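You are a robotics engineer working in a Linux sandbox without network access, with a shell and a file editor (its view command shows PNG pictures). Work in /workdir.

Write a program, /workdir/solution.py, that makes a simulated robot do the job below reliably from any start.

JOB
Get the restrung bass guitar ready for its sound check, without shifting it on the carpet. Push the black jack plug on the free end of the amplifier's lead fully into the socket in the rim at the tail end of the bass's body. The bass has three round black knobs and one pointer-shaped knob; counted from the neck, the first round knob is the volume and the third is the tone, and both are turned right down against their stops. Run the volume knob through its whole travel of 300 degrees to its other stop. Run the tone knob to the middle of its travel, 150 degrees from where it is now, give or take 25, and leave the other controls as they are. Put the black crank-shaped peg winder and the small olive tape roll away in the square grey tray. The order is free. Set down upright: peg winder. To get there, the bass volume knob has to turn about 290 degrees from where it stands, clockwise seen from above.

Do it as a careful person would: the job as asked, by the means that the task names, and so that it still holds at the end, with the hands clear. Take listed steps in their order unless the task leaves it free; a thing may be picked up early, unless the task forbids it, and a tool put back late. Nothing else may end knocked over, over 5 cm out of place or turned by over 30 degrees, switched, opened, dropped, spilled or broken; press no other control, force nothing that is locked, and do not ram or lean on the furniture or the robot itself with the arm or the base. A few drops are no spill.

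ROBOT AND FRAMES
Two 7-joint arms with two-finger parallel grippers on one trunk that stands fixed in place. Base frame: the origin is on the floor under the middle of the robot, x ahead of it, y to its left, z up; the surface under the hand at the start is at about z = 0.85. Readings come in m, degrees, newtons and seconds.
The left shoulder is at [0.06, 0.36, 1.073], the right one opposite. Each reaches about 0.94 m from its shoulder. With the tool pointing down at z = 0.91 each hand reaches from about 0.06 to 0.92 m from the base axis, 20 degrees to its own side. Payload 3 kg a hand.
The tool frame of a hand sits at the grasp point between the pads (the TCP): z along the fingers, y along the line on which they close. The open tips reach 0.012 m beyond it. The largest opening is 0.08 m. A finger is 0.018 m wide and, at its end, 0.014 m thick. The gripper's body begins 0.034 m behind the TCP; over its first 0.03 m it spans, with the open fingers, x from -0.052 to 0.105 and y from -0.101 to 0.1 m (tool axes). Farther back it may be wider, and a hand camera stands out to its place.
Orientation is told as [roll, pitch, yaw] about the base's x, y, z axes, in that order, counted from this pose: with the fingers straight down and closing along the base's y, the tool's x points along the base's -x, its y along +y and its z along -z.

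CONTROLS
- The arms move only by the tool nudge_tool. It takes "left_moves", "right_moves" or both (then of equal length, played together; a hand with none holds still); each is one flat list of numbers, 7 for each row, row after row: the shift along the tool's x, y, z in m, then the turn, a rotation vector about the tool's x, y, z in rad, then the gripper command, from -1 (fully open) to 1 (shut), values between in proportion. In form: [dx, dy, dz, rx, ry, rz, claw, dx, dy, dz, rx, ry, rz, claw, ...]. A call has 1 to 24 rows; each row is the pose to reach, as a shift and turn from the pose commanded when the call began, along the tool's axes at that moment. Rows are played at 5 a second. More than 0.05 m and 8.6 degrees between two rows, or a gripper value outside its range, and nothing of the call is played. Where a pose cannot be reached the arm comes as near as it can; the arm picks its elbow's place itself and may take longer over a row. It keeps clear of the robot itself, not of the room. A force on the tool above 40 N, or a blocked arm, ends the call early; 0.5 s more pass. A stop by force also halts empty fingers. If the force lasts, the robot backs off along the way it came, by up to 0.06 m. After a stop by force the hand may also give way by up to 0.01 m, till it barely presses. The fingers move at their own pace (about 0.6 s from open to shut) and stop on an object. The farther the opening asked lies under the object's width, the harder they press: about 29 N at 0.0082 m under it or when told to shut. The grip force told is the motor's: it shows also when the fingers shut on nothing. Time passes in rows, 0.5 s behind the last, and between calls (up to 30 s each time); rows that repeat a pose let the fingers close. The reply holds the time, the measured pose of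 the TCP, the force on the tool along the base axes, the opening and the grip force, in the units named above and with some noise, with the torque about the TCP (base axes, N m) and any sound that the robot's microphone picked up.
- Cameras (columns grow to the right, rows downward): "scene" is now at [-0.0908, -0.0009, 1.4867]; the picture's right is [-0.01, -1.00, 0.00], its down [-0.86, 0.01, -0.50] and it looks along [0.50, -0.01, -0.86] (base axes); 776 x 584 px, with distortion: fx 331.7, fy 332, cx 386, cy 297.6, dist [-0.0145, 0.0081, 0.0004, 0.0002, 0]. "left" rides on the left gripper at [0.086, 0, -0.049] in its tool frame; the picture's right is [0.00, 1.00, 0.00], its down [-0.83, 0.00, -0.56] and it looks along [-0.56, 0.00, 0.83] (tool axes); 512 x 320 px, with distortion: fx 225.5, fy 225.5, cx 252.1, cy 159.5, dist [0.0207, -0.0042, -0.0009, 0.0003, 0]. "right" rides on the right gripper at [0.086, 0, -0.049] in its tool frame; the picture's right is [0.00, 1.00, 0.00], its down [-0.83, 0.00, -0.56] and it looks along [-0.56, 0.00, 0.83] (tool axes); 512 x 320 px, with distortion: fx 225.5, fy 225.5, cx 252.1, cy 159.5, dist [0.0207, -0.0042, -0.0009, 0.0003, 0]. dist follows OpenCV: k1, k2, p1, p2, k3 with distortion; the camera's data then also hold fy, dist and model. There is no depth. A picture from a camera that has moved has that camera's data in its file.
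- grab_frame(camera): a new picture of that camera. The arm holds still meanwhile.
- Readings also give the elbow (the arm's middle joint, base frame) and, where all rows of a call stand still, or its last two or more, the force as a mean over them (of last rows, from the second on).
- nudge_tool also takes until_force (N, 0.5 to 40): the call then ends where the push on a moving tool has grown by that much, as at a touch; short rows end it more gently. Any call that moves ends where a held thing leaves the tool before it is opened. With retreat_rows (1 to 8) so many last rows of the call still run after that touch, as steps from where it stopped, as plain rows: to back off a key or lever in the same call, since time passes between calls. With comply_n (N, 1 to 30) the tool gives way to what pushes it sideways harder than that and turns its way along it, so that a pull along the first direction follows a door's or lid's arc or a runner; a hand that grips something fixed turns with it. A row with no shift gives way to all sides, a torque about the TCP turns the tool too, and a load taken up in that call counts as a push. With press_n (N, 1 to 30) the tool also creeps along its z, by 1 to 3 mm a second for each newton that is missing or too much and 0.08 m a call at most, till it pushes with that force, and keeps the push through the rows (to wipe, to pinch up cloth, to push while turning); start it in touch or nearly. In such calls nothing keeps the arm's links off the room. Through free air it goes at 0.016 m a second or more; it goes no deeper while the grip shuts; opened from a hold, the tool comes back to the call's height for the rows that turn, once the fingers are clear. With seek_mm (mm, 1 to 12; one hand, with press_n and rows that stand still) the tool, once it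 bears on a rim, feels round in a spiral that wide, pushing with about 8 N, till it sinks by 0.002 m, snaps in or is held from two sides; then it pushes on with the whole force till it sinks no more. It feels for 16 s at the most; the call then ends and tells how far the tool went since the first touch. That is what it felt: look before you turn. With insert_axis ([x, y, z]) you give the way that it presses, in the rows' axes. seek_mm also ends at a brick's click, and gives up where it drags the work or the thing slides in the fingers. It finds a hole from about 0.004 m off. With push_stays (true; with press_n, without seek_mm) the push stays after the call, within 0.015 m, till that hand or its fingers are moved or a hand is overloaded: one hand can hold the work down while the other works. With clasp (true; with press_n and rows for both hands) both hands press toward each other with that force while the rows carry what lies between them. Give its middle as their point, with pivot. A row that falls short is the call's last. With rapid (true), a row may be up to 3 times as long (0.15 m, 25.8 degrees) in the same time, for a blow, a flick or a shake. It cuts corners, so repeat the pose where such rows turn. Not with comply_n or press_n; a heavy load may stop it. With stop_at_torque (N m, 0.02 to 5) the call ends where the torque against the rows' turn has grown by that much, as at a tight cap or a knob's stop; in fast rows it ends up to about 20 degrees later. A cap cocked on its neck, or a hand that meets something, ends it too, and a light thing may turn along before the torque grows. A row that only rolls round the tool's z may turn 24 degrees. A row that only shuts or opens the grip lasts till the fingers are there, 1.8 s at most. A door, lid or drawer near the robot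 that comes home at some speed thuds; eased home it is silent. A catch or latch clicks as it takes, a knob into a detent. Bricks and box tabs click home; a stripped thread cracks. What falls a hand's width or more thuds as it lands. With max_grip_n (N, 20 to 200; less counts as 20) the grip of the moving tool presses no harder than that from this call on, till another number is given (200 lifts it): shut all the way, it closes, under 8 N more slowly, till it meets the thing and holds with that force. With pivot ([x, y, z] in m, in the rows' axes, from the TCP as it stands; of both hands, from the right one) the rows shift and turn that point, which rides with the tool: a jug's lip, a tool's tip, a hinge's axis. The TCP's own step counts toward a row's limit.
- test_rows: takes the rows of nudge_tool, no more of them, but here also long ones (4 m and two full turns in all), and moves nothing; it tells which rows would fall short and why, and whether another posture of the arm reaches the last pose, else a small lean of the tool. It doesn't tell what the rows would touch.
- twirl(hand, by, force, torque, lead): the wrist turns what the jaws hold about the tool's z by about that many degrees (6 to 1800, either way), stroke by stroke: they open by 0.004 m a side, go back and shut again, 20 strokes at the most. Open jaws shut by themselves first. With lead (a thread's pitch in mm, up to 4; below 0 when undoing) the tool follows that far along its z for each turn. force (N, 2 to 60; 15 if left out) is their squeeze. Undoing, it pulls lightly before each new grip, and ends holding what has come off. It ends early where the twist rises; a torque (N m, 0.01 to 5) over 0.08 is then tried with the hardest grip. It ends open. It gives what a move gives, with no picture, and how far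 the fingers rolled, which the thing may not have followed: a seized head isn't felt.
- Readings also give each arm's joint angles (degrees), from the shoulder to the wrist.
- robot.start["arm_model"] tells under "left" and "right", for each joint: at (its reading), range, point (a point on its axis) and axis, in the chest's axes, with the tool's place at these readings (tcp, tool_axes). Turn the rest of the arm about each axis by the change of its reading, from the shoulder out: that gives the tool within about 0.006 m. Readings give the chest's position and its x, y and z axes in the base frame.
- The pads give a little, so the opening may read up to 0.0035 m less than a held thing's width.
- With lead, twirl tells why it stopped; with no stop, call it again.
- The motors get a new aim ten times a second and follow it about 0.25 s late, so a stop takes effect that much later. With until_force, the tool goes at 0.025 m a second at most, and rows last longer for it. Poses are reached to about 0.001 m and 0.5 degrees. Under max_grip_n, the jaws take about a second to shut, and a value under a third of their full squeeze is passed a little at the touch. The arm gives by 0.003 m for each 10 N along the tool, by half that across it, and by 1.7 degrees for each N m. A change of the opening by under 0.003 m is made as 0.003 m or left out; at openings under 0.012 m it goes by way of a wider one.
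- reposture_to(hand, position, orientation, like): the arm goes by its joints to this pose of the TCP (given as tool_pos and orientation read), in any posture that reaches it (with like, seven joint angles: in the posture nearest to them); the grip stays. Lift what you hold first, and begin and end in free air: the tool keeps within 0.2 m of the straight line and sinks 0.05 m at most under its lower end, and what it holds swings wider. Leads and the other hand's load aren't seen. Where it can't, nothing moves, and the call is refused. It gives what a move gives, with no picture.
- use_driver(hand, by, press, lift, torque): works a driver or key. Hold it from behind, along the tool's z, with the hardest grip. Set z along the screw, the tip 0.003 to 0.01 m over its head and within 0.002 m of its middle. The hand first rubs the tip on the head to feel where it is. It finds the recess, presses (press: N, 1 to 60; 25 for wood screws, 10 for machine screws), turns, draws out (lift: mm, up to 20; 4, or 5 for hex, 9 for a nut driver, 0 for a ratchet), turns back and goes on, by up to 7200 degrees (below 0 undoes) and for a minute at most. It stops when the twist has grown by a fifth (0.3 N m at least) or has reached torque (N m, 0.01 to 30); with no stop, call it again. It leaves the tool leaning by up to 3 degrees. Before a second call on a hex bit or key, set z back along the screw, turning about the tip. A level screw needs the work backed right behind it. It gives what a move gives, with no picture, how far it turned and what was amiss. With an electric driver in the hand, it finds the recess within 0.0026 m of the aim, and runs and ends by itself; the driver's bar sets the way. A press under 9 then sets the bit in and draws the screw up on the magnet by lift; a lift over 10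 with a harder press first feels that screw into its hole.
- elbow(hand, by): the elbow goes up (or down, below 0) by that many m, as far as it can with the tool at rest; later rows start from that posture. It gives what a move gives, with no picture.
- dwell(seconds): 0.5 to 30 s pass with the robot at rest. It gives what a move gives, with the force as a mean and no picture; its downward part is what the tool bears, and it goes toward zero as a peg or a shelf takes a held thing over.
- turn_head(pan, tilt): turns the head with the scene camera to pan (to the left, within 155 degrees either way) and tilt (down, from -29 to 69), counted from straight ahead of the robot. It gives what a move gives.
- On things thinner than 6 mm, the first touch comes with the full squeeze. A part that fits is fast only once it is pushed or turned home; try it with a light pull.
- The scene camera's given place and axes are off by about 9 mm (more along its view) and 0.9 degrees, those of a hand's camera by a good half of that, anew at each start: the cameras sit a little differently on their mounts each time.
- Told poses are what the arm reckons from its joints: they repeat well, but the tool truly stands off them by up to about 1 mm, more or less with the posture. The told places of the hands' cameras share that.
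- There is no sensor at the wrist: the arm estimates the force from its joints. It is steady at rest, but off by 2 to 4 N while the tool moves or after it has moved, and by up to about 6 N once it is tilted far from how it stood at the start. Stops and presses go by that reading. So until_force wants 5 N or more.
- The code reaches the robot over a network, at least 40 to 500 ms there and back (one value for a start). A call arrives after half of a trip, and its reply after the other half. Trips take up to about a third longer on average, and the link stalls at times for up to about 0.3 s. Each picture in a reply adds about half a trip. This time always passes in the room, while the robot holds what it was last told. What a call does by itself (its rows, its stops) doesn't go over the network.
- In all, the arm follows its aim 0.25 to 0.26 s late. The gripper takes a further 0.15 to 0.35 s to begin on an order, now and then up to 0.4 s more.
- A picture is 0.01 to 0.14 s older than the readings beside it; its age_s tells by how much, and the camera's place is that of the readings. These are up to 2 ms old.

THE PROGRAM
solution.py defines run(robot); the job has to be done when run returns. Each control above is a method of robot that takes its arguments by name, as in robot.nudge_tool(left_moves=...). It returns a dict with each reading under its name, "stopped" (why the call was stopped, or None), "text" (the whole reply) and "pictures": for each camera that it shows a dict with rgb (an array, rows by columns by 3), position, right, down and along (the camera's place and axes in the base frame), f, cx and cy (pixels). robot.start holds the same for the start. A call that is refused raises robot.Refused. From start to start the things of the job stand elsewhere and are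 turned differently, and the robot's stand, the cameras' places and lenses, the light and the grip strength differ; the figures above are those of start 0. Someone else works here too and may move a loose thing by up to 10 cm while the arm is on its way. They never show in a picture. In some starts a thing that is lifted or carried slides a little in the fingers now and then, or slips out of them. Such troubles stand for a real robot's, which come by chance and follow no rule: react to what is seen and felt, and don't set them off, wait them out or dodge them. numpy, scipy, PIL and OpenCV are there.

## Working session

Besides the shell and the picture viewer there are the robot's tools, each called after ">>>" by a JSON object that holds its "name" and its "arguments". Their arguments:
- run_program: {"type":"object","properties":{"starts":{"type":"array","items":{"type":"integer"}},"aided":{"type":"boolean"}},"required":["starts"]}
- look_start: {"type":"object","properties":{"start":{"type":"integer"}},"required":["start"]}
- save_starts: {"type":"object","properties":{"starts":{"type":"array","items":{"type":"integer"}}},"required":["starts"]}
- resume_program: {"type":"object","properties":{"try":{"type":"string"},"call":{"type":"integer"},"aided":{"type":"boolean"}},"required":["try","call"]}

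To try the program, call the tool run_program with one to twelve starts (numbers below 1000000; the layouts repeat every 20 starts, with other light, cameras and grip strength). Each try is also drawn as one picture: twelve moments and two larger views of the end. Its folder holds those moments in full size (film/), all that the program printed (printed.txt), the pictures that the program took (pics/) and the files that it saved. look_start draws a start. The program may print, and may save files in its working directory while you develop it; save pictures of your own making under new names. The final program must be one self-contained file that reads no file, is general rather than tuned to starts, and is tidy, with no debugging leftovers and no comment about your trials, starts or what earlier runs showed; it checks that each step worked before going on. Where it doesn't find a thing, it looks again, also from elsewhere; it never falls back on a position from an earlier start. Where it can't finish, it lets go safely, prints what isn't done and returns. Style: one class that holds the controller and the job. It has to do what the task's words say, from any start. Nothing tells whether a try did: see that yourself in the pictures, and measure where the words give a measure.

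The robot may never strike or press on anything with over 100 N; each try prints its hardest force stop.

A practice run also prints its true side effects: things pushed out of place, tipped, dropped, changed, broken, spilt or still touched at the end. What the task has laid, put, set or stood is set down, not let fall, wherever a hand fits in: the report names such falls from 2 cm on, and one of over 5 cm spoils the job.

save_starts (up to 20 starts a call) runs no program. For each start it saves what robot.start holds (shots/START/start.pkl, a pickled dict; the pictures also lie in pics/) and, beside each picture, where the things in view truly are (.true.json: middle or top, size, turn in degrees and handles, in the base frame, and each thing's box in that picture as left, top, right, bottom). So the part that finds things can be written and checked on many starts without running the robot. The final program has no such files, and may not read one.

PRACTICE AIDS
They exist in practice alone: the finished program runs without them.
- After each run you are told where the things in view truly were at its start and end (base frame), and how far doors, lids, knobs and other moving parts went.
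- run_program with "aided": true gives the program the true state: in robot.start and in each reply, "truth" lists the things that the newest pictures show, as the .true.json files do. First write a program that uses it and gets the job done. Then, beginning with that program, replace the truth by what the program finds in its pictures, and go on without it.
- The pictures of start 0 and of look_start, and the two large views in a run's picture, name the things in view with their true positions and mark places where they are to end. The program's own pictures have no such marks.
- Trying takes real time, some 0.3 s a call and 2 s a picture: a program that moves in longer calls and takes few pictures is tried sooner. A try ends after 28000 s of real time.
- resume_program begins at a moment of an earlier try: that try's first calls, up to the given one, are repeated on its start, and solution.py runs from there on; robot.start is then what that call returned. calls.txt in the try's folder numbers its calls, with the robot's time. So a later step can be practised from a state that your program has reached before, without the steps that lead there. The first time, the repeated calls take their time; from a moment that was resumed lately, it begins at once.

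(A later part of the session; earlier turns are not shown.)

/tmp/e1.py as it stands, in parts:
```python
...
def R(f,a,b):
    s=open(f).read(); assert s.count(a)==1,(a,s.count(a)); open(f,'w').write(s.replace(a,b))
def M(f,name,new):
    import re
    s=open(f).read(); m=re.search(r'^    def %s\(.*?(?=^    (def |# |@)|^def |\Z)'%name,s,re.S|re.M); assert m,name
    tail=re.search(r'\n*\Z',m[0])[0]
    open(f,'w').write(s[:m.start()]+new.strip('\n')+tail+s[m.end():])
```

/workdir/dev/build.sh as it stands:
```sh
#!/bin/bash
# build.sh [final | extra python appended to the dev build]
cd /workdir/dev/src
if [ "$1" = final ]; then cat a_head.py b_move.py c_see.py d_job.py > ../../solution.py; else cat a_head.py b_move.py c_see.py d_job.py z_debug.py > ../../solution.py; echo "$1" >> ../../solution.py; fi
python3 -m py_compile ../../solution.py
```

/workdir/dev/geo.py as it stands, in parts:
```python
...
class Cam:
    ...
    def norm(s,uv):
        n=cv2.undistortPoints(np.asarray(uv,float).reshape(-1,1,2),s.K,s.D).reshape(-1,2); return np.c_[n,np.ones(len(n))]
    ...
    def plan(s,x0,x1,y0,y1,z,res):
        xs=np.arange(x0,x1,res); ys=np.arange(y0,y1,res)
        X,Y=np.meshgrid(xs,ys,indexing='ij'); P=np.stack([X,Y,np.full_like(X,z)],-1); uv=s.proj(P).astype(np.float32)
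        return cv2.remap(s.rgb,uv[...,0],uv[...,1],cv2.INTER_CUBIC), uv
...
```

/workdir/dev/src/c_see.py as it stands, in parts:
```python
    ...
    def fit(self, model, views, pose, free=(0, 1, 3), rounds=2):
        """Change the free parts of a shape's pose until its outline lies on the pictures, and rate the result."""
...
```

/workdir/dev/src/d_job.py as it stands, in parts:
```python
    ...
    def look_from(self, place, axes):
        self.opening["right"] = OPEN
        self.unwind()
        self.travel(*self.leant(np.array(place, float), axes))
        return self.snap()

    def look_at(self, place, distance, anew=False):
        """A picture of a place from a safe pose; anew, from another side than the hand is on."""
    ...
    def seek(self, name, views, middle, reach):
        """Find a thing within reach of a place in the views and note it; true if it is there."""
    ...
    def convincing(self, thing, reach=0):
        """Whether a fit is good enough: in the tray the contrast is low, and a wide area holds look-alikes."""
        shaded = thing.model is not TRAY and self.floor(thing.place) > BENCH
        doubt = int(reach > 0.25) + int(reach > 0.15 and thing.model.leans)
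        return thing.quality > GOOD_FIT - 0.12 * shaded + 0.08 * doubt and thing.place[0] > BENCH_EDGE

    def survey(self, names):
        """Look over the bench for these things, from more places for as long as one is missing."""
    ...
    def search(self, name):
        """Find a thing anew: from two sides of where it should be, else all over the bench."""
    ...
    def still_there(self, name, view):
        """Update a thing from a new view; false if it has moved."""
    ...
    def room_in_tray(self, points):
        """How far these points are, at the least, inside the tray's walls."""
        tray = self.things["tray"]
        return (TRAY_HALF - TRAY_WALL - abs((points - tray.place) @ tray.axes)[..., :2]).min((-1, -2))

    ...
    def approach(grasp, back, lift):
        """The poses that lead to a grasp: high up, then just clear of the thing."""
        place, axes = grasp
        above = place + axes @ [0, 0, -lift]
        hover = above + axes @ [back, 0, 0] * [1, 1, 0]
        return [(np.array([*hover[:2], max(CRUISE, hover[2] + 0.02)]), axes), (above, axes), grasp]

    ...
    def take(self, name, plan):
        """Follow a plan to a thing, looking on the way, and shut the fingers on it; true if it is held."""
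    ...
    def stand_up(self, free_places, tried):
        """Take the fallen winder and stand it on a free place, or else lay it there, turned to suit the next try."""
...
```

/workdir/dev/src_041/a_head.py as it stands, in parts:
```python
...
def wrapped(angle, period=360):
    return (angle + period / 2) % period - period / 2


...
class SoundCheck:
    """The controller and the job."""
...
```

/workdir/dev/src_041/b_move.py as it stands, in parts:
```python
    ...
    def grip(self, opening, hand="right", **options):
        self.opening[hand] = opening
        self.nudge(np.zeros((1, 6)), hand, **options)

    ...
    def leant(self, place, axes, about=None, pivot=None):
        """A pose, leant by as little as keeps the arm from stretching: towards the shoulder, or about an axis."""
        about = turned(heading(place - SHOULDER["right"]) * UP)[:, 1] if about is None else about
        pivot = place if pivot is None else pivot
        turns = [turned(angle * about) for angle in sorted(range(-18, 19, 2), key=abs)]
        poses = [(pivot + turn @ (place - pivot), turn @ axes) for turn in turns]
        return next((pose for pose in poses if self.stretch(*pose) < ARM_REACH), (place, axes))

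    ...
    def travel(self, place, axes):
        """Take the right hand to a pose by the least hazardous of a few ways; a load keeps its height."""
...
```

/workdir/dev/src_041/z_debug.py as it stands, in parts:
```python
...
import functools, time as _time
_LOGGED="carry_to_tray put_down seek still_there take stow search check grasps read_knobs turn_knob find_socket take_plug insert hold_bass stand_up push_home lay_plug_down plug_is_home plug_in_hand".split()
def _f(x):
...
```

View /tmp/m.png

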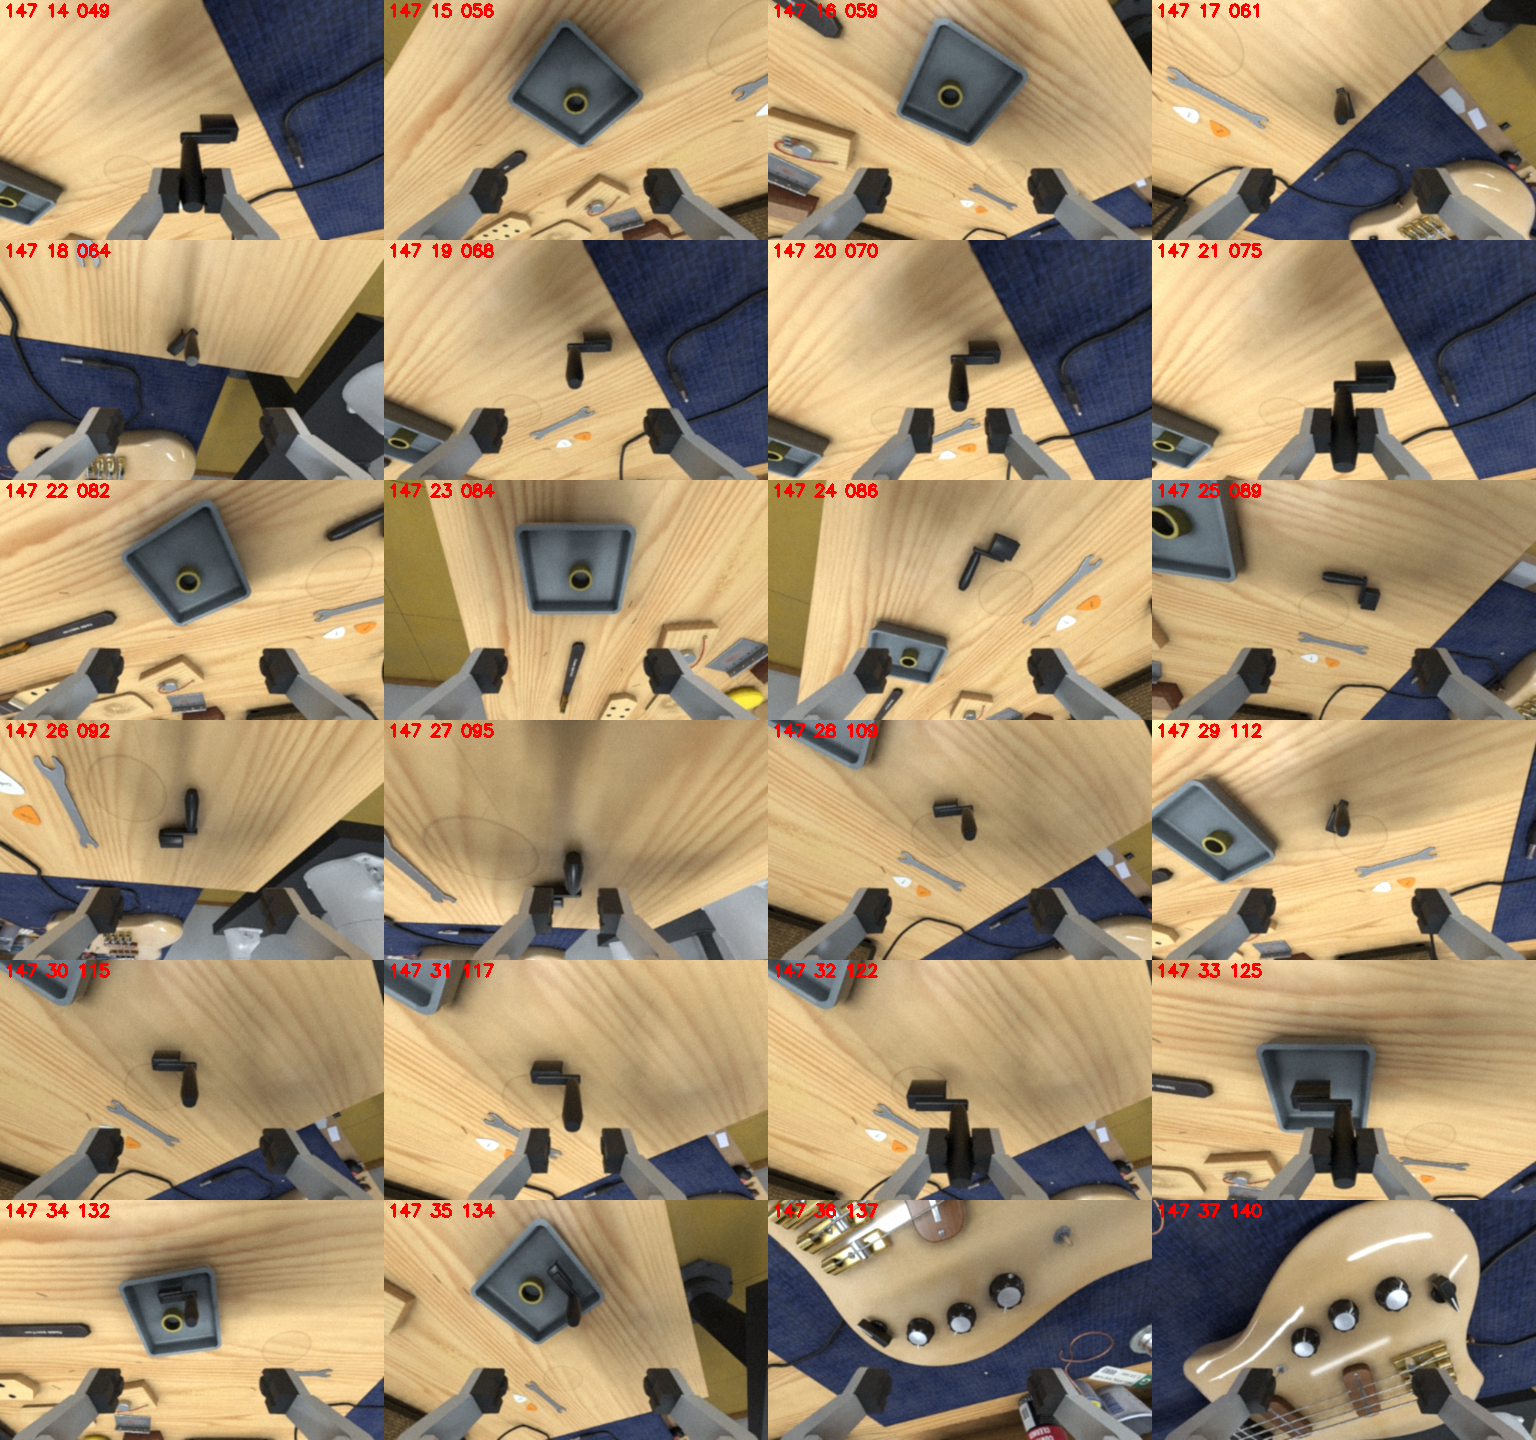

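```bash
cd /workdir/dev; cat e1.py; cat > /tmp/p.py <<'E'
from e1 import *
M(D,'search','''    def search(self, name):
        """Find a thing anew: from two sides of where it should be, else all over the bench."""
        last = self.things.get(name)
        if last and self.look_around(name, last.place):
            place = self.things[name].place
            if np.linalg.norm(place - last.place) < 0.04 or self.look_around(name, place):
                return
        self.things.pop(name, None)
        self.survey([name])
        if name not in self.things:
            raise RuntimeError(f"the {name} is not to be seen")

    def look_around(self, name, place):
        """Seek a thing from two sides of a place, first close by and then more widely; true if it is there."""
        for distance, reach in ((0.14, 0.1), (0.22, 0.17)):
            views = [self.look_at(place, distance, anew) for anew in (False, True)]
            if name in ("tape", "winder") and "tray" in self.things and self.room_in_tray(place[None]) > -0.03:
                self.seek("tray", views, self.things["tray"].place, 0.12)
            if self.seek(name, views, place, reach):
                return True
        return False
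''')
M(D,'still_there','''    def still_there(self, name, pose):
        """Update a thing from a pose of the hand, and from elsewhere if that leaves doubt; false if it has moved."""
        old = self.things[name]
        new = self.fit(old.model, [self.look_from(*pose)], old.pose)
        if self.convincing(new) and new.quality > old.quality - 0.2 and np.linalg.norm(new.place - old.place) < 0.007:
            self.things[name] = new
            return True
        self.search(name)
        new = self.things[name]
        return (new.model is old.model and np.linalg.norm(new.place - old.place) < 0.007
                and abs(wrapped(new.yaw - old.yaw, new.model.symmetry or 1)) < 15 and self.travel(*self.leant(*pose)))
''')
R(D,'''        if not self.still_there(name, self.look_from(*hover)):
''','''        if not self.still_there(name, hover):
''')
R(D,'''                    self.held = name
                    return True
                self.grip(plan.opening)
''','''                    self.held, self.misses = name, []
                    return True
                self.grip(plan.opening)
        self.misses.append(plan.kind)
''')
R(A,'''        self.held = None

    # Moving''','''        self.held, self.misses = None, []

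    # Moving''')
R(D,'''        """Ways to take a standing thing, each with its cost, the best first."""''','''        """Ways to take a standing thing, each with its cost, the best first; a kind that has missed comes later."""''')
R(D,'''                plans.append(SimpleNamespace(cost=cost, path=path, pitch=pitch, yaw=yaw, opening=opening))
        return sorted(plans, key=lambda plan: plan.cost)
''','''                plans.append(SimpleNamespace(cost=cost, path=path, pitch=pitch, yaw=yaw, opening=opening,
                                             kind=(name, pitch)))
        return sorted(plans, key=lambda plan: plan.cost + 1.5 * self.misses.count(plan.kind))
''')
R(D,'opening=opening, number=len(plans))','opening=opening, kind=len(plans))')
R(D,'def stand_up(self, free_places, tried):','def stand_up(self, free_places):')
R(D,'plan.cost + 6 * tried.count(plan.number)','plan.cost + 6 * self.misses.count(plan.kind)')
R(D,'''        tried.append(plan.number)
        if not self.take("winder", plan):
            return
        tried.clear()
''','''        if not self.take("winder", plan):
            return
''')
R(D,'90 * (plan.number == 0)','90 * (plan.kind == 0)')
R(D,'''        free_places, tried = [self.things[name].place for name in ("winder", "tape")], []
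''','''        free_places = [self.things[name].place for name in ("winder", "tape")]
''')
R(D,'self.stand_up(free_places, tried)','self.stand_up(free_places)')
R(D,'plan = SimpleNamespace(path=self.approach(grasp, 0, 0.02), opening=0.028)','plan = SimpleNamespace(path=self.approach(grasp, 0, 0.02), opening=0.028, kind="plug")')
E
PYTHONPATH=. python3 /tmp/p.py && ./build.sh && diff src_041/d_job.py src/d_job.py
```

```text
import sys; sys.path.insert(0,'/workdir/dev')
from ed import *
A,B,C,D=['/workdir/dev/src/'+f for f in ('a_head.py','b_move.py','c_see.py','d_job.py')]
def R(f,a,b):
    s=open(f).read(); assert s.count(a)==1,(a,s.count(a)); open(f,'w').write(s.replace(a,b))
def M(f,name,new):
    import re
    s=open(f).read(); m=re.search(r'^    def %s\(.*?(?=^    (def |# |@)|^def |\Z)'%name,s,re.S|re.M); assert m,name
    tail=re.search(r'\n*\Z',m[0])[0]
    open(f,'w').write(s[:m.start()]+new.strip('\n')+tail+s[m.end():])Traceback (most recent call last):
  File "/tmp/p.py", line 47, in <module>
    R(A,'''        self.held = None
    ~^^^^^^^^^^^^^^^^^^^^^^^^^^^^^^
    
    
        # Moving''','''        self.held, self.misses = None, []
        ^^^^^^^^^^^^^^^^^^^^^^^^^^^^^^^^^^^^^^^^^^^^^^^^^^^^^^^^
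    
    
        # Moving''')
        ^^^^^^^^^^^^
  File "/tmp/e1.py", line 5, in R
    s=open(f).read(); assert s.count(a)==1,(a,s.count(a)); open(f,'w').write(s.replace(a,b))
                             ^^^^^^^^^^^^^
AssertionError: ('        self.held = None\n\n    # Moving', 0)
```

```bash
cd /workdir/dev; cp src_041/*.py src/; python3 - <<'E'
s=open('/tmp/p.py').read()
s=s.replace("""R(A,'''        self.held = None

    # Moving''','''        self.held, self.misses = None, []

    # Moving''')""","""R(A,'        self.held = None\\n','        self.held, self.misses = None, []\\n')""")
open('/tmp/p.py','w').write(s)
E
PYTHONPATH=. python3 /tmp/p.py && ./build.sh && diff src_041/d_job.py src/d_job.py; diff src_041/a_head.py src/a_head.py
```

```text
59,66c59,63
<         if last:
<             for distance, reach in ((0.14, 0.1), (0.22, 0.17)):
<                 views = [self.look_at(last.place, distance, anew) for anew in (False, True)]
<                 if name in ("tape", "winder") and "tray" in self.things and self.room_in_tray(last.place[None]) > -0.03:
<                     self.seek("tray", views, self.things["tray"].place, 0.12)
<                 if self.seek(name, views, last.place, reach):
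<                     return
<             del self.things[name]
---
>         if last and self.look_around(name, last.place):
>             place = self.things[name].place
>             if np.linalg.norm(place - last.place) < 0.04 or self.look_around(name, place):
>                 return
>         self.things.pop(name, None)
71,72c68,79
<     def still_there(self, name, view):
<         """Update a thing from a new view; false if it has moved."""
---
>     def look_around(self, name, place):
>         """Seek a thing from two sides of a place, first close by and then more widely; true if it is there."""
>         for distance, reach in ((0.14, 0.1), (0.22, 0.17)):
>             views = [self.look_at(place, distance, anew) for anew in (False, True)]
>             if name in ("tape", "winder") and "tray" in self.things and self.room_in_tray(place[None]) > -0.03:
>                 self.seek("tray", views, self.things["tray"].place, 0.12)
>             if self.seek(name, views, place, reach):
>                 return True
>         return False
> 
>     def still_there(self, name, pose):
>         """Update a thing from a pose of the hand, and from elsewhere if that leaves doubt; false if it has moved."""
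74c81
<         new = self.fit(old.model, [view], old.pose)
---
>         new = self.fit(old.model, [self.look_from(*pose)], old.pose)
78,80c85
<         if not self.seek(name, [view], old.place, 0.14):
<             self.search(name)
<             return False
---
>         self.search(name)
83c88
<                 and abs(wrapped(new.yaw - old.yaw, new.model.symmetry or 1)) < 15)
---
>                 and abs(wrapped(new.yaw - old.yaw, new.model.symmetry or 1)) < 15 and self.travel(*self.leant(*pose)))
111c116
<         """Ways to take a standing thing, each with its cost, the best first."""
---
>         """Ways to take a standing thing, each with its cost, the best first; a kind that has missed comes later."""
132,133c137,139
<                 plans.append(SimpleNamespace(cost=cost, path=path, pitch=pitch, yaw=yaw, opening=opening))
<         return sorted(plans, key=lambda plan: plan.cost)
---
>                 plans.append(SimpleNamespace(cost=cost, path=path, pitch=pitch, yaw=yaw, opening=opening,
>                                              kind=(name, pitch)))
>         return sorted(plans, key=lambda plan: plan.cost + 1.5 * self.misses.count(plan.kind))
173c179
<         if not self.still_there(name, self.look_from(*hover)):
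---
>         if not self.still_there(name, hover):
183c189
<                     self.held = name
---
>                     self.held, self.misses = name, []
185a192
>         self.misses.append(plan.kind)
272c279
<             plans.append(SimpleNamespace(cost=cost, path=path, opening=opening, number=len(plans)))
---
>             plans.append(SimpleNamespace(cost=cost, path=path, opening=opening, kind=len(plans)))
275c282
<     def stand_up(self, free_places, tried):
---
>     def stand_up(self, free_places):
277c284
<         plans = sorted(self.holds_on_fallen(), key=lambda plan: plan.cost + 6 * tried.count(plan.number))
---
>         plans = sorted(self.holds_on_fallen(), key=lambda plan: plan.cost + 6 * self.misses.count(plan.kind))
281d287
<         tried.append(plan.number)
284d289
<         tried.clear()
288c293
<         tip = turned([0, 90 * (plan.number == 0), 0])
---
>         tip = turned([0, 90 * (plan.kind == 0), 0])
311c316
<         free_places, tried = [self.things[name].place for name in ("winder", "tape")], []
---
>         free_places = [self.things[name].place for name in ("winder", "tape")]
314c319
<                 self.stand_up(free_places, tried)
---
>                 self.stand_up(free_places)
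479c484
<         plan = SimpleNamespace(path=self.approach(grasp, 0, 0.02), opening=0.028)
---
>         plan = SimpleNamespace(path=self.approach(grasp, 0, 0.02), opening=0.028, kind="plug")
150c150
<         self.held = None
---
>         self.held, self.misses = None, []
```

```bash
cd /workdir/dev; cat > /tmp/p.py <<'E'
from e1 import *
R(C,'''        A shape that may lean on something is free to tilt, given more than one view.
''','''        A shape that may lean on something is free to tilt.
''')
R(C,'if len(views) > 1 and (fits[0].model.leans or not self.convincing(fits[0], reach)):','if fits[0].model.leans or not self.convincing(fits[0], reach):')
E
PYTHONPATH=. python3 /tmp/p.py && sed -i 's/^_LOGGED="/_LOGGED="look_around /' src/z_debug.py && ./build.sh && cat lg.sh ev.py
```

```text
#!/bin/bash
# lg.sh run [pattern] : compact log
grep -v -E '^\s+(#[0-9]+ (grab_frame|test_rows every)|truth)' /workdir/runs/$1/log.txt | sed -e 's/the force on the tool changed by as much as was asked; the commanded.*/FORCE/' -e 's/the torque grew by.*/TORQUE/' -e 's/, /,/g' | cut -c1-${W:-170}
# ev.py RUN...: notable events and the shoulder's range
import sys,re,numpy as np
for run in sys.argv[1:]:
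    L=open(f'/workdir/runs/{run}/log.txt').read().split('\n'); J=[]; ev=[]
    for l in L:
        m=re.match(r'\s+#(\d+) r .* J(-?\d+),(-?\d+),(-?\d+)',l)
        if m: J.append([int(x) for x in m.groups()]); n=m[1]
        m=re.match(r'\s+slide ([\d.]+)',l)
        if m and float(m[1])>0: ev.append('#%s slide %s'%(n,m[1]))
        for k in ('left the tool','thud','out of reach','-> False','still_there([tray]) -> None','stand_up','unwind() -> True'):
            if k in l: ev.append('#%s %s'%(n,l.strip().split(' ',1)[1][:40] if '->' in k or k=='stand_up' else k))
    J=np.array(J); print(run,'j1',J[:,1].min(),J[:,1].max(),'j3',J[:,3].min(),J[:,3].max(),'last',J[-1,1:],'|',' ; '.join(ev))
```

>>> {"name": "run_program", "arguments": {"starts": [152,136,126]}}

```text
start 152: the program ran to its end; ended at 258 s after 133 calls; force stops 0; side effects: none; picture: runs/043_start152/film.png
truly, at the start (base frame, m): black jack plug middle [0.583, -0.3, 0.856], turned -90.0 degrees; bass guitar middle [0.567, 0.344, 0.911], turned 38.0 degrees; bass volume knob middle [0.675, -0.002, 0.904], turned to 0.0 degrees (shut 0.0, open 300.0); bass tone knob middle [0.684, -0.087, 0.898], turned to 0.0 degrees (shut 0.0, open 300.0); peg winder middle [0.443, -0.644, 0.887], turned 81.0 degrees; grey tray top [0.356, -0.457, 0.854], turned 69.0 degrees; olive masking tape roll middle [0.341, -0.716, 0.859], turned 162.0 degrees; silver jack plug middle [0.808, -0.476, 1.053], turned -90.0 degrees; bass boost knob middle [0.684, -0.045, 0.901], turned to 20.0 degrees (shut 0.0, open 300.0); amplifier volume knob middle [0.82, -0.522, 1.053], turned to 0.0 degrees (shut 0.0, open 300.0); filter pointer knob middle [0.668, -0.126, 0.894], turned to 135.0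 degrees (shut 0.0, open 150.0); pickup selector switch middle [0.509, 0.232, 0.927], turned to 0.0 degrees (shut -22.0, open 22.0); amplifier power switch middle [0.819, -0.645, 1.052], turned to -22.0 degrees (shut -22.0, open 22.0); pot nut spanner middle [0.58, -0.475, 0.851], turned -88.0 degrees; orange guitar pick middle [0.628, -0.465, 0.851], turned -122.0 degrees; white guitar pick middle [0.628, -0.505, 0.851], turned -86.0 degrees
truly, at the end (base frame, m): black jack plug middle [0.73, -0.157, 0.868], turned 38.0 degrees; bass guitar middle [0.567, 0.344, 0.911], turned 38.0 degrees; bass volume knob middle [0.675, -0.001, 0.904], turned to 299.9 degrees (shut 0.0, open 300.0); bass tone knob middle [0.684, -0.087, 0.898], turned to 150.6 degrees (shut 0.0, open 300.0); peg winder middle [0.345, -0.442, 0.891], turned 54.0 degrees; grey tray top [0.356, -0.457, 0.854], turned 69.0 degrees; olive masking tape roll middle [0.374, -0.464, 0.863], turned 140.0 degrees; filter pointer knob middle [0.668, -0.125, 0.894], turned to 135.0 degrees (shut 0.0, open 150.0); bass boost knob middle [0.684, -0.044, 0.901], turned to 20.0 degrees (shut 0.0, open 300.0); instrument lead middle [0.717, -0.306, 0.887]; contact cleaner can middle [0.929, -0.014, 0.907], turned -70.0 degrees; silver jack plug middle [0.808, -0.476, 1.053], turned -90.0 degrees; purple guitar pick middle [0.943, 0.107, 1.007], turned -90.0 degrees; copper desoldering braid middle [0.843, 0.071, 0.853]; green guitar pick middle [0.93, 0.134, 1.006], turned -70.0 degrees; black guitar pick middle [0.949, 0.125, 1.006], turned 110.0 degrees
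truly, parts that move: bass volume knob turns from 0 (shut) to 300 (open) degrees: 0 at the start, 0 to 300 on the way, 299.9 at the end; bass tone knob turns from 0 (shut) to 300 (open) degrees: 0 at the start, 0 to 150.7 on the way, 150.6 at the end; bass boost knob turns from 0 (shut) to 300 (open) degrees: 20 at the start, 20 to 20 on the way, 20 at the end; amplifier volume knob turns from 0 (shut) to 300 (open) degrees: 0 at the start, 0 to 0 on the way, 0 at the end; filter pointer knob turns from 0 (shut) to 150 (open) degrees: 135 at the start, 135 to 135 on the way, 135 at the end; pickup selector switch turns from -22 (shut) to 22 (open) degrees: 0 at the start, 0 to 0 on the way, 0 at the end; amplifier power switch turns from -22 (shut) to 22 (open) degrees: -22 at the start, -22 to -22 on the way, -22 at the end; preamp switch turns from -22 (shut) to 22 (open) degrees: 22 at the start, 22 to 22 on the way, 22 at the end

start 136: the program ran to its end; ended at 252 s after 133 calls; force stops 0; side effects: none; picture: runs/043_start136/film.png
truly, at the start (base frame, m): black jack plug middle [0.683, -0.4, 0.856], turned -90.0 degrees; bass guitar middle [0.666, 0.244, 0.911], turned 38.0 degrees; bass volume knob middle [0.775, -0.101, 0.904], turned to 0.0 degrees (shut 0.0, open 300.0); bass tone knob middle [0.784, -0.187, 0.898], turned to 0.0 degrees (shut 0.0, open 300.0); peg winder middle [0.683, -0.487, 0.887], turned 39.0 degrees; grey tray top [0.469, -0.537, 0.854], turned 24.0 degrees; olive masking tape roll middle [0.441, -0.68, 0.859], turned 99.0 degrees; grey tray middle [0.469, -0.537, 0.862], turned 24.0 degrees
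truly, at the end (base frame, m): black jack plug middle [0.829, -0.257, 0.868], turned 38.0 degrees; bass guitar middle [0.667, 0.245, 0.911], turned 38.0 degrees; bass volume knob middle [0.774, -0.101, 0.904], turned to 300.0 degrees (shut 0.0, open 300.0); bass tone knob middle [0.784, -0.187, 0.898], turned to 151.2 degrees (shut 0.0, open 300.0); peg winder middle [0.484, -0.549, 0.891], turned 23.0 degrees; grey tray top [0.469, -0.537, 0.854], turned 24.0 degrees; olive masking tape roll middle [0.463, -0.521, 0.863], turned 33.0 degrees; filter pointer knob middle [0.767, -0.225, 0.894], turned to 135.0 degrees (shut 0.0, open 150.0); bass boost knob middle [0.784, -0.144, 0.901], turned to 20.0 degrees (shut 0.0, open 300.0); instrument lead middle [0.817, -0.405, 0.887]; contact cleaner can middle [1.029, -0.114, 0.907], turned -70.0 degrees; purple guitar pick middle [1.043, 0.008, 1.007], turned -90.0 degrees; silver jack plug middle [0.908, -0.576, 1.053], turned -90.0 degrees; copper desoldering braid middle [0.943, -0.029, 0.853]; green guitar pick middle [1.03, 0.034, 1.006], turned -70.0 degrees; black guitar pick middle [1.049, 0.026, 1.006], turned 110.0 degrees
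truly, parts that move: bass volume knob turns from 0 (shut) to 300 (open) degrees: 0 at the start, 0 to 300 on the way, 300 at the end; bass tone knob turns from 0 (shut) to 300 (open) degrees: 0 at the start, 0 to 151.2 on the way, 151.2 at the end; amplifier volume knob turns from 0 (shut) to 300 (open) degrees: 0 at the start, 0 to 0 on the way, 0 at the end; filter pointer knob turns from 0 (shut) to 150 (open) degrees: 135 at the start, 135 to 135 on the way, 135 at the end; bass boost knob turns from 0 (shut) to 300 (open) degrees: 20 at the start, 20 to 20 on the way, 20 at the end; pickup selector switch turns from -22 (shut) to 22 (open) degrees: 0 at the start, 0 to 0 on the way, 0 at the end; preamp switch turns from -22 (shut) to 22 (open) degrees: 22 at the start, 22 to 22 on the way, 22 at the end

start 126: the program ran to its end; ended at 314 s after 147 calls; force stops 0; side effects: none; picture: runs/043_start126/film.png
truly, at the start (base frame, m): black jack plug middle [0.633, -0.4, 0.856], turned -90.0 degrees; bass guitar middle [0.617, 0.244, 0.911], turned 38.0 degrees; bass volume knob middle [0.725, -0.102, 0.904], turned to 0.0 degrees (shut 0.0, open 300.0); bass tone knob middle [0.734, -0.187, 0.898], turned to 0.0 degrees (shut 0.0, open 300.0); peg winder middle [0.5, -0.444, 0.887], turned 60.0 degrees; grey tray top [0.404, -0.719, 0.854], turned -150.0 degrees; olive masking tape roll middle [0.66, -0.655, 0.859], turned 83.0 degrees; pickup selector switch middle [0.558, 0.132, 0.927], turned to 0.0 degrees (shut -22.0, open 22.0); bass boost knob middle [0.734, -0.145, 0.901], turned to 20.0 degrees (shut 0.0, open 300.0); filter pointer knob middle [0.718, -0.226, 0.894], turned to 135.0 degrees (shut 0.0, open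 150.0)
truly, at the end (base frame, m): black jack plug middle [0.779, -0.257, 0.868], turned 38.0 degrees; bass guitar middle [0.617, 0.244, 0.911], turned 38.0 degrees; bass volume knob middle [0.724, -0.102, 0.904], turned to 299.2 degrees (shut 0.0, open 300.0); bass tone knob middle [0.734, -0.187, 0.898], turned to 151.3 degrees (shut 0.0, open 300.0); olive masking tape roll middle [0.395, -0.703, 0.863], turned 9.0 degrees; filter pointer knob middle [0.717, -0.226, 0.894], turned to 135.0 degrees (shut 0.0, open 150.0); bass boost knob middle [0.734, -0.144, 0.901], turned to 20.0 degrees (shut 0.0, open 300.0); contact cleaner spray button middle [0.979, -0.114, 0.974], slid to -0.0 (shut 0.0, open 0.003); instrument lead middle [0.766, -0.41, 0.887]; contact cleaner can middle [0.979, -0.114, 0.907], turned -70.0 degrees; purple guitar pick middle [0.993, 0.007, 1.007], turned -90.0 degrees; copper desoldering braid middle [0.893, -0.029, 0.853]; green guitar pick middle [0.98, 0.034, 1.006], turned -70.0 degrees; black guitar pick middle [0.999, 0.025, 1.006], turned 110.0 degrees; desoldering wick spool middle [0.974, -0.047, 0.867], turned 40.0 degrees; solder spool middle [0.886, 0.058, 0.874], turned -10.0 degrees
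truly, parts that move: bass volume knob turns from 0 (shut) to 300 (open) degrees: 0 at the start, 0 to 299.2 on the way, 299.2 at the end; bass tone knob turns from 0 (shut) to 300 (open) degrees: 0 at the start, 0 to 151.3 on the way, 151.3 at the end; pickup selector switch turns from -22 (shut) to 22 (open) degrees: 0 at the start, 0 to 0 on the way, 0 at the end; bass boost knob turns from 0 (shut) to 300 (open) degrees: 20 at the start, 20 to 20 on the way, 20 at the end; filter pointer knob turns from 0 (shut) to 150 (open) degrees: 135 at the start, 135 to 135 on the way, 135 at the end; amplifier volume knob turns from 0 (shut) to 300 (open) degrees: 0 at the start, 0 to 0 on the way, 0 at the end; contact cleaner spray button slides from 0 (shut) to 3 (open) mm: -0 at the start, -0 to -0 on the way, -0 at the end; preamp switch turns from -22 (shut) to 22 (open) degrees: 22 at the start, 22 to 22 on the way, 22 at the end
```

```bash
cd /workdir/dev; for r in 152 136 126; do echo == $r; grep -v '^   #' ../runs/043_start$r/log.txt | cut -c1-130 | sed -n '13,200p' | sed '/read_knobs/q'; done
```

```text
== 152
   18.9 grasps([tape]) -> [Plan({'cost': 0.642, 'pitch': 0, 'yaw': 0.0})]
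   18.9 grasps([winder]) -> [Plan({'cost': 0.0, 'pitch': 0, 'yaw': 350.884})]
   29.7 still_there([tape]) -> True
           = Thing([0.3404, -0.7157, 0.85] 0 q0.95 c321)
   36.0 take([tape]) -> True
           = Thing([0.3404, -0.7157, 0.85] 0 q0.95 c321)
        slide 0.0000
        slide 0.0000
   41.8 carry_to_tray() -> True
   48.9 put_down() -> None
   48.9 stow([tape]) -> None
   55.0 seek([tray]) -> True
           = Thing([0.3559, -0.4568, 0.85] 69 q0.94 c7442)
   55.0 seek([tape]) -> True
           = Thing([0.3738, -0.4633, 0.854] -21 q0.80 c361)
   55.0 look_around() -> True
   55.0 search([tape]) -> None
   55.0 grasps([winder]) -> [Plan({'cost': 1.835, 'pitch': 0, 'yaw': 350.884})]
   58.7 still_there([winder]) -> True
           = Thing([0.4447, -0.6286, 0.85] 80 q0.84 c757)
   65.1 take([winder]) -> True
           = Thing([0.4447, -0.6286, 0.85] 80 q0.84 c757)
        slide 0.0000
        slide 0.0000
   70.6 carry_to_tray() -> True
   77.8 put_down() -> None
   77.8 stow([winder]) -> None
   83.5 seek([tray]) -> True
           = Thing([0.3559, -0.4568, 0.85] 69 q0.90 c5845)
   83.5 seek([winder]) -> True
           = Thing([0.3535, -0.4297, 0.854] 57 q0.55 c474)
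   83.5 look_around() -> True
   83.5 search([winder]) -> None
   95.7 read_knobs() -> {volume:Thing([0.6743, -0.0021, 0.9118] 0 q0.84 c268 line 330), boost:Thing([0.6838, -0.0451, 0.9082] 0 q0
== 136
   18.8 grasps([tape]) -> [Plan({'cost': 0.368, 'pitch': 0, 'yaw': 0.0})]
   18.8 grasps([winder]) -> [Plan({'cost': 0.134, 'pitch': 0, 'yaw': 309.77})]
   30.6 still_there([tape]) -> True
           = Thing([0.4407, -0.6797, 0.85] 0 q0.95 c305)
   36.8 take([tape]) -> True
           = Thing([0.4407, -0.6797, 0.85] 0 q0.95 c305)
        slide 0.0000
        slide 0.0000
   41.8 carry_to_tray() -> True
   48.3 put_down() -> None
   48.3 stow([tape]) -> None
   54.1 seek([tray]) -> True
           = Thing([0.4696, -0.5366, 0.85] 24 q0.92 c5493)
   54.1 seek([tape]) -> True
           = Thing([0.4628, -0.5196, 0.854] -66 q0.91 c434)
   54.1 look_around() -> True
   54.1 search([tape]) -> None
   54.1 grasps([winder]) -> [Plan({'cost': 1.13, 'pitch': 0, 'yaw': 309.77})]
   58.6 still_there([winder]) -> True
           = Thing([0.6953, -0.4771, 0.85] 39 q0.84 c726)
   64.2 take([winder]) -> True
           = Thing([0.6953, -0.4771, 0.85] 39 q0.84 c726)
        slide 0.0000
        slide 0.0000
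   69.0 carry_to_tray() -> True
   75.8 put_down() -> None
   75.8 stow([winder]) -> None
   82.2 seek([tray]) -> True
           = Thing([0.4696, -0.5368, 0.85] 24 q0.87 c6714)
   82.2 seek([winder]) -> True
           = Thing([0.4978, -0.5422, 0.854] 24 q0.69 c724)
   82.2 look_around() -> True
   82.2 search([winder]) -> None
   93.9 read_knobs() -> {volume:Thing([0.7746, -0.1019, 0.912] 0 q0.79 c224 line 330), boost:Thing([0.7839, -0.1451, 0.9084] 0 q0.
== 126
   20.8 grasps([tape]) -> [Plan({'cost': 0.341, 'pitch': 0, 'yaw': 15.0})]
   20.8 grasps([winder]) -> [Plan({'cost': 0.051, 'pitch': 0, 'yaw': 329.346})]
   32.9 still_there([tape]) -> True
           = Thing([0.6599, -0.6546, 0.85] 0 q0.90 c289)
   38.5 take([tape]) -> False
           = Thing([0.6599, -0.6546, 0.85] 0 q0.90 c289)
   38.5 stow([tape]) -> None
   44.0 seek([tape]) -> True
           = Thing([0.604, -0.6814, 0.85] 0 q0.78 c463)
   44.0 look_around() -> True
   50.4 seek([tape]) -> True
           = Thing([0.6038, -0.6814, 0.85] 0 q0.91 c439)
   50.4 look_around() -> True
   50.4 search([tape]) -> None
   50.4 grasps([tape]) -> [Plan({'cost': 0.947, 'pitch': -8, 'yaw': 15.0})]
   50.4 grasps([winder]) -> [Plan({'cost': 0.051, 'pitch': 0, 'yaw': 329.346})]
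   54.6 still_there([tape]) -> True
           = Thing([0.6032, -0.6818, 0.85] 0 q0.85 c310)
   63.0 take([tape]) -> True
           = Thing([0.6032, -0.6818, 0.85] 0 q0.85 c310)
        slide 0.0000
        slide 0.0000
   69.8 carry_to_tray() -> True
   77.4 put_down() -> None
   77.4 stow([tape]) -> None
   84.3 seek([tray]) -> True
           = Thing([0.4041, -0.7185, 0.85] 30 q0.92 c5180)
   84.3 seek([tape]) -> True
           = Thing([0.3944, -0.7019, 0.854] 0 q0.80 c334)
   84.3 look_around() -> True
   84.3 search([tape]) -> None
   84.3 grasps([winder]) -> [Plan({'cost': 0.643, 'pitch': 0, 'yaw': 329.346})]
   88.8 still_there([winder]) -> True
           = Thing([0.5069, -0.4305, 0.85] 59 q0.86 c704)
   96.3 take([winder]) -> True
           = Thing([0.5069, -0.4305, 0.85] 59 q0.86 c704)
        slide 0.0000
        slide 0.0000
  103.3 carry_to_tray() -> True
  112.1 put_down() -> None
  112.1 stow([winder]) -> None
  118.7 seek([tray]) -> True
           = Thing([0.4039, -0.7187, 0.85] 30 q0.88 c6665)
  118.7 seek([winder]) -> True
           = Thing([0.434, -0.7232, 0.854] 34 q0.70 c635)
  118.7 look_around() -> True
  118.7 search([winder]) -> None
  132.7 read_knobs() -> {volume:Thing([0.724, -0.1018, 0.912] 0 q0.82 c230 line 330), boost:Thing([0.7336, -0.145, 0.9084] 0 q0.87
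```

```bash
cd /workdir/dev; cat > pitchf.txt <<'E'
_g=SoundCheck.grasps
def _g2(self,name):
    p=_g(self,name)
    q=[x for x in p if x.pitch==24 and x.cost<8]
    return q if name=='winder' and q and not self.misses else p
SoundCheck.grasps=_g2
SoundCheck.set_knobs=lambda s:None
SoundCheck.plug_in=lambda s:None
E
./build.sh "$(cat pitchf.txt)"
```

```text
(no output)
```

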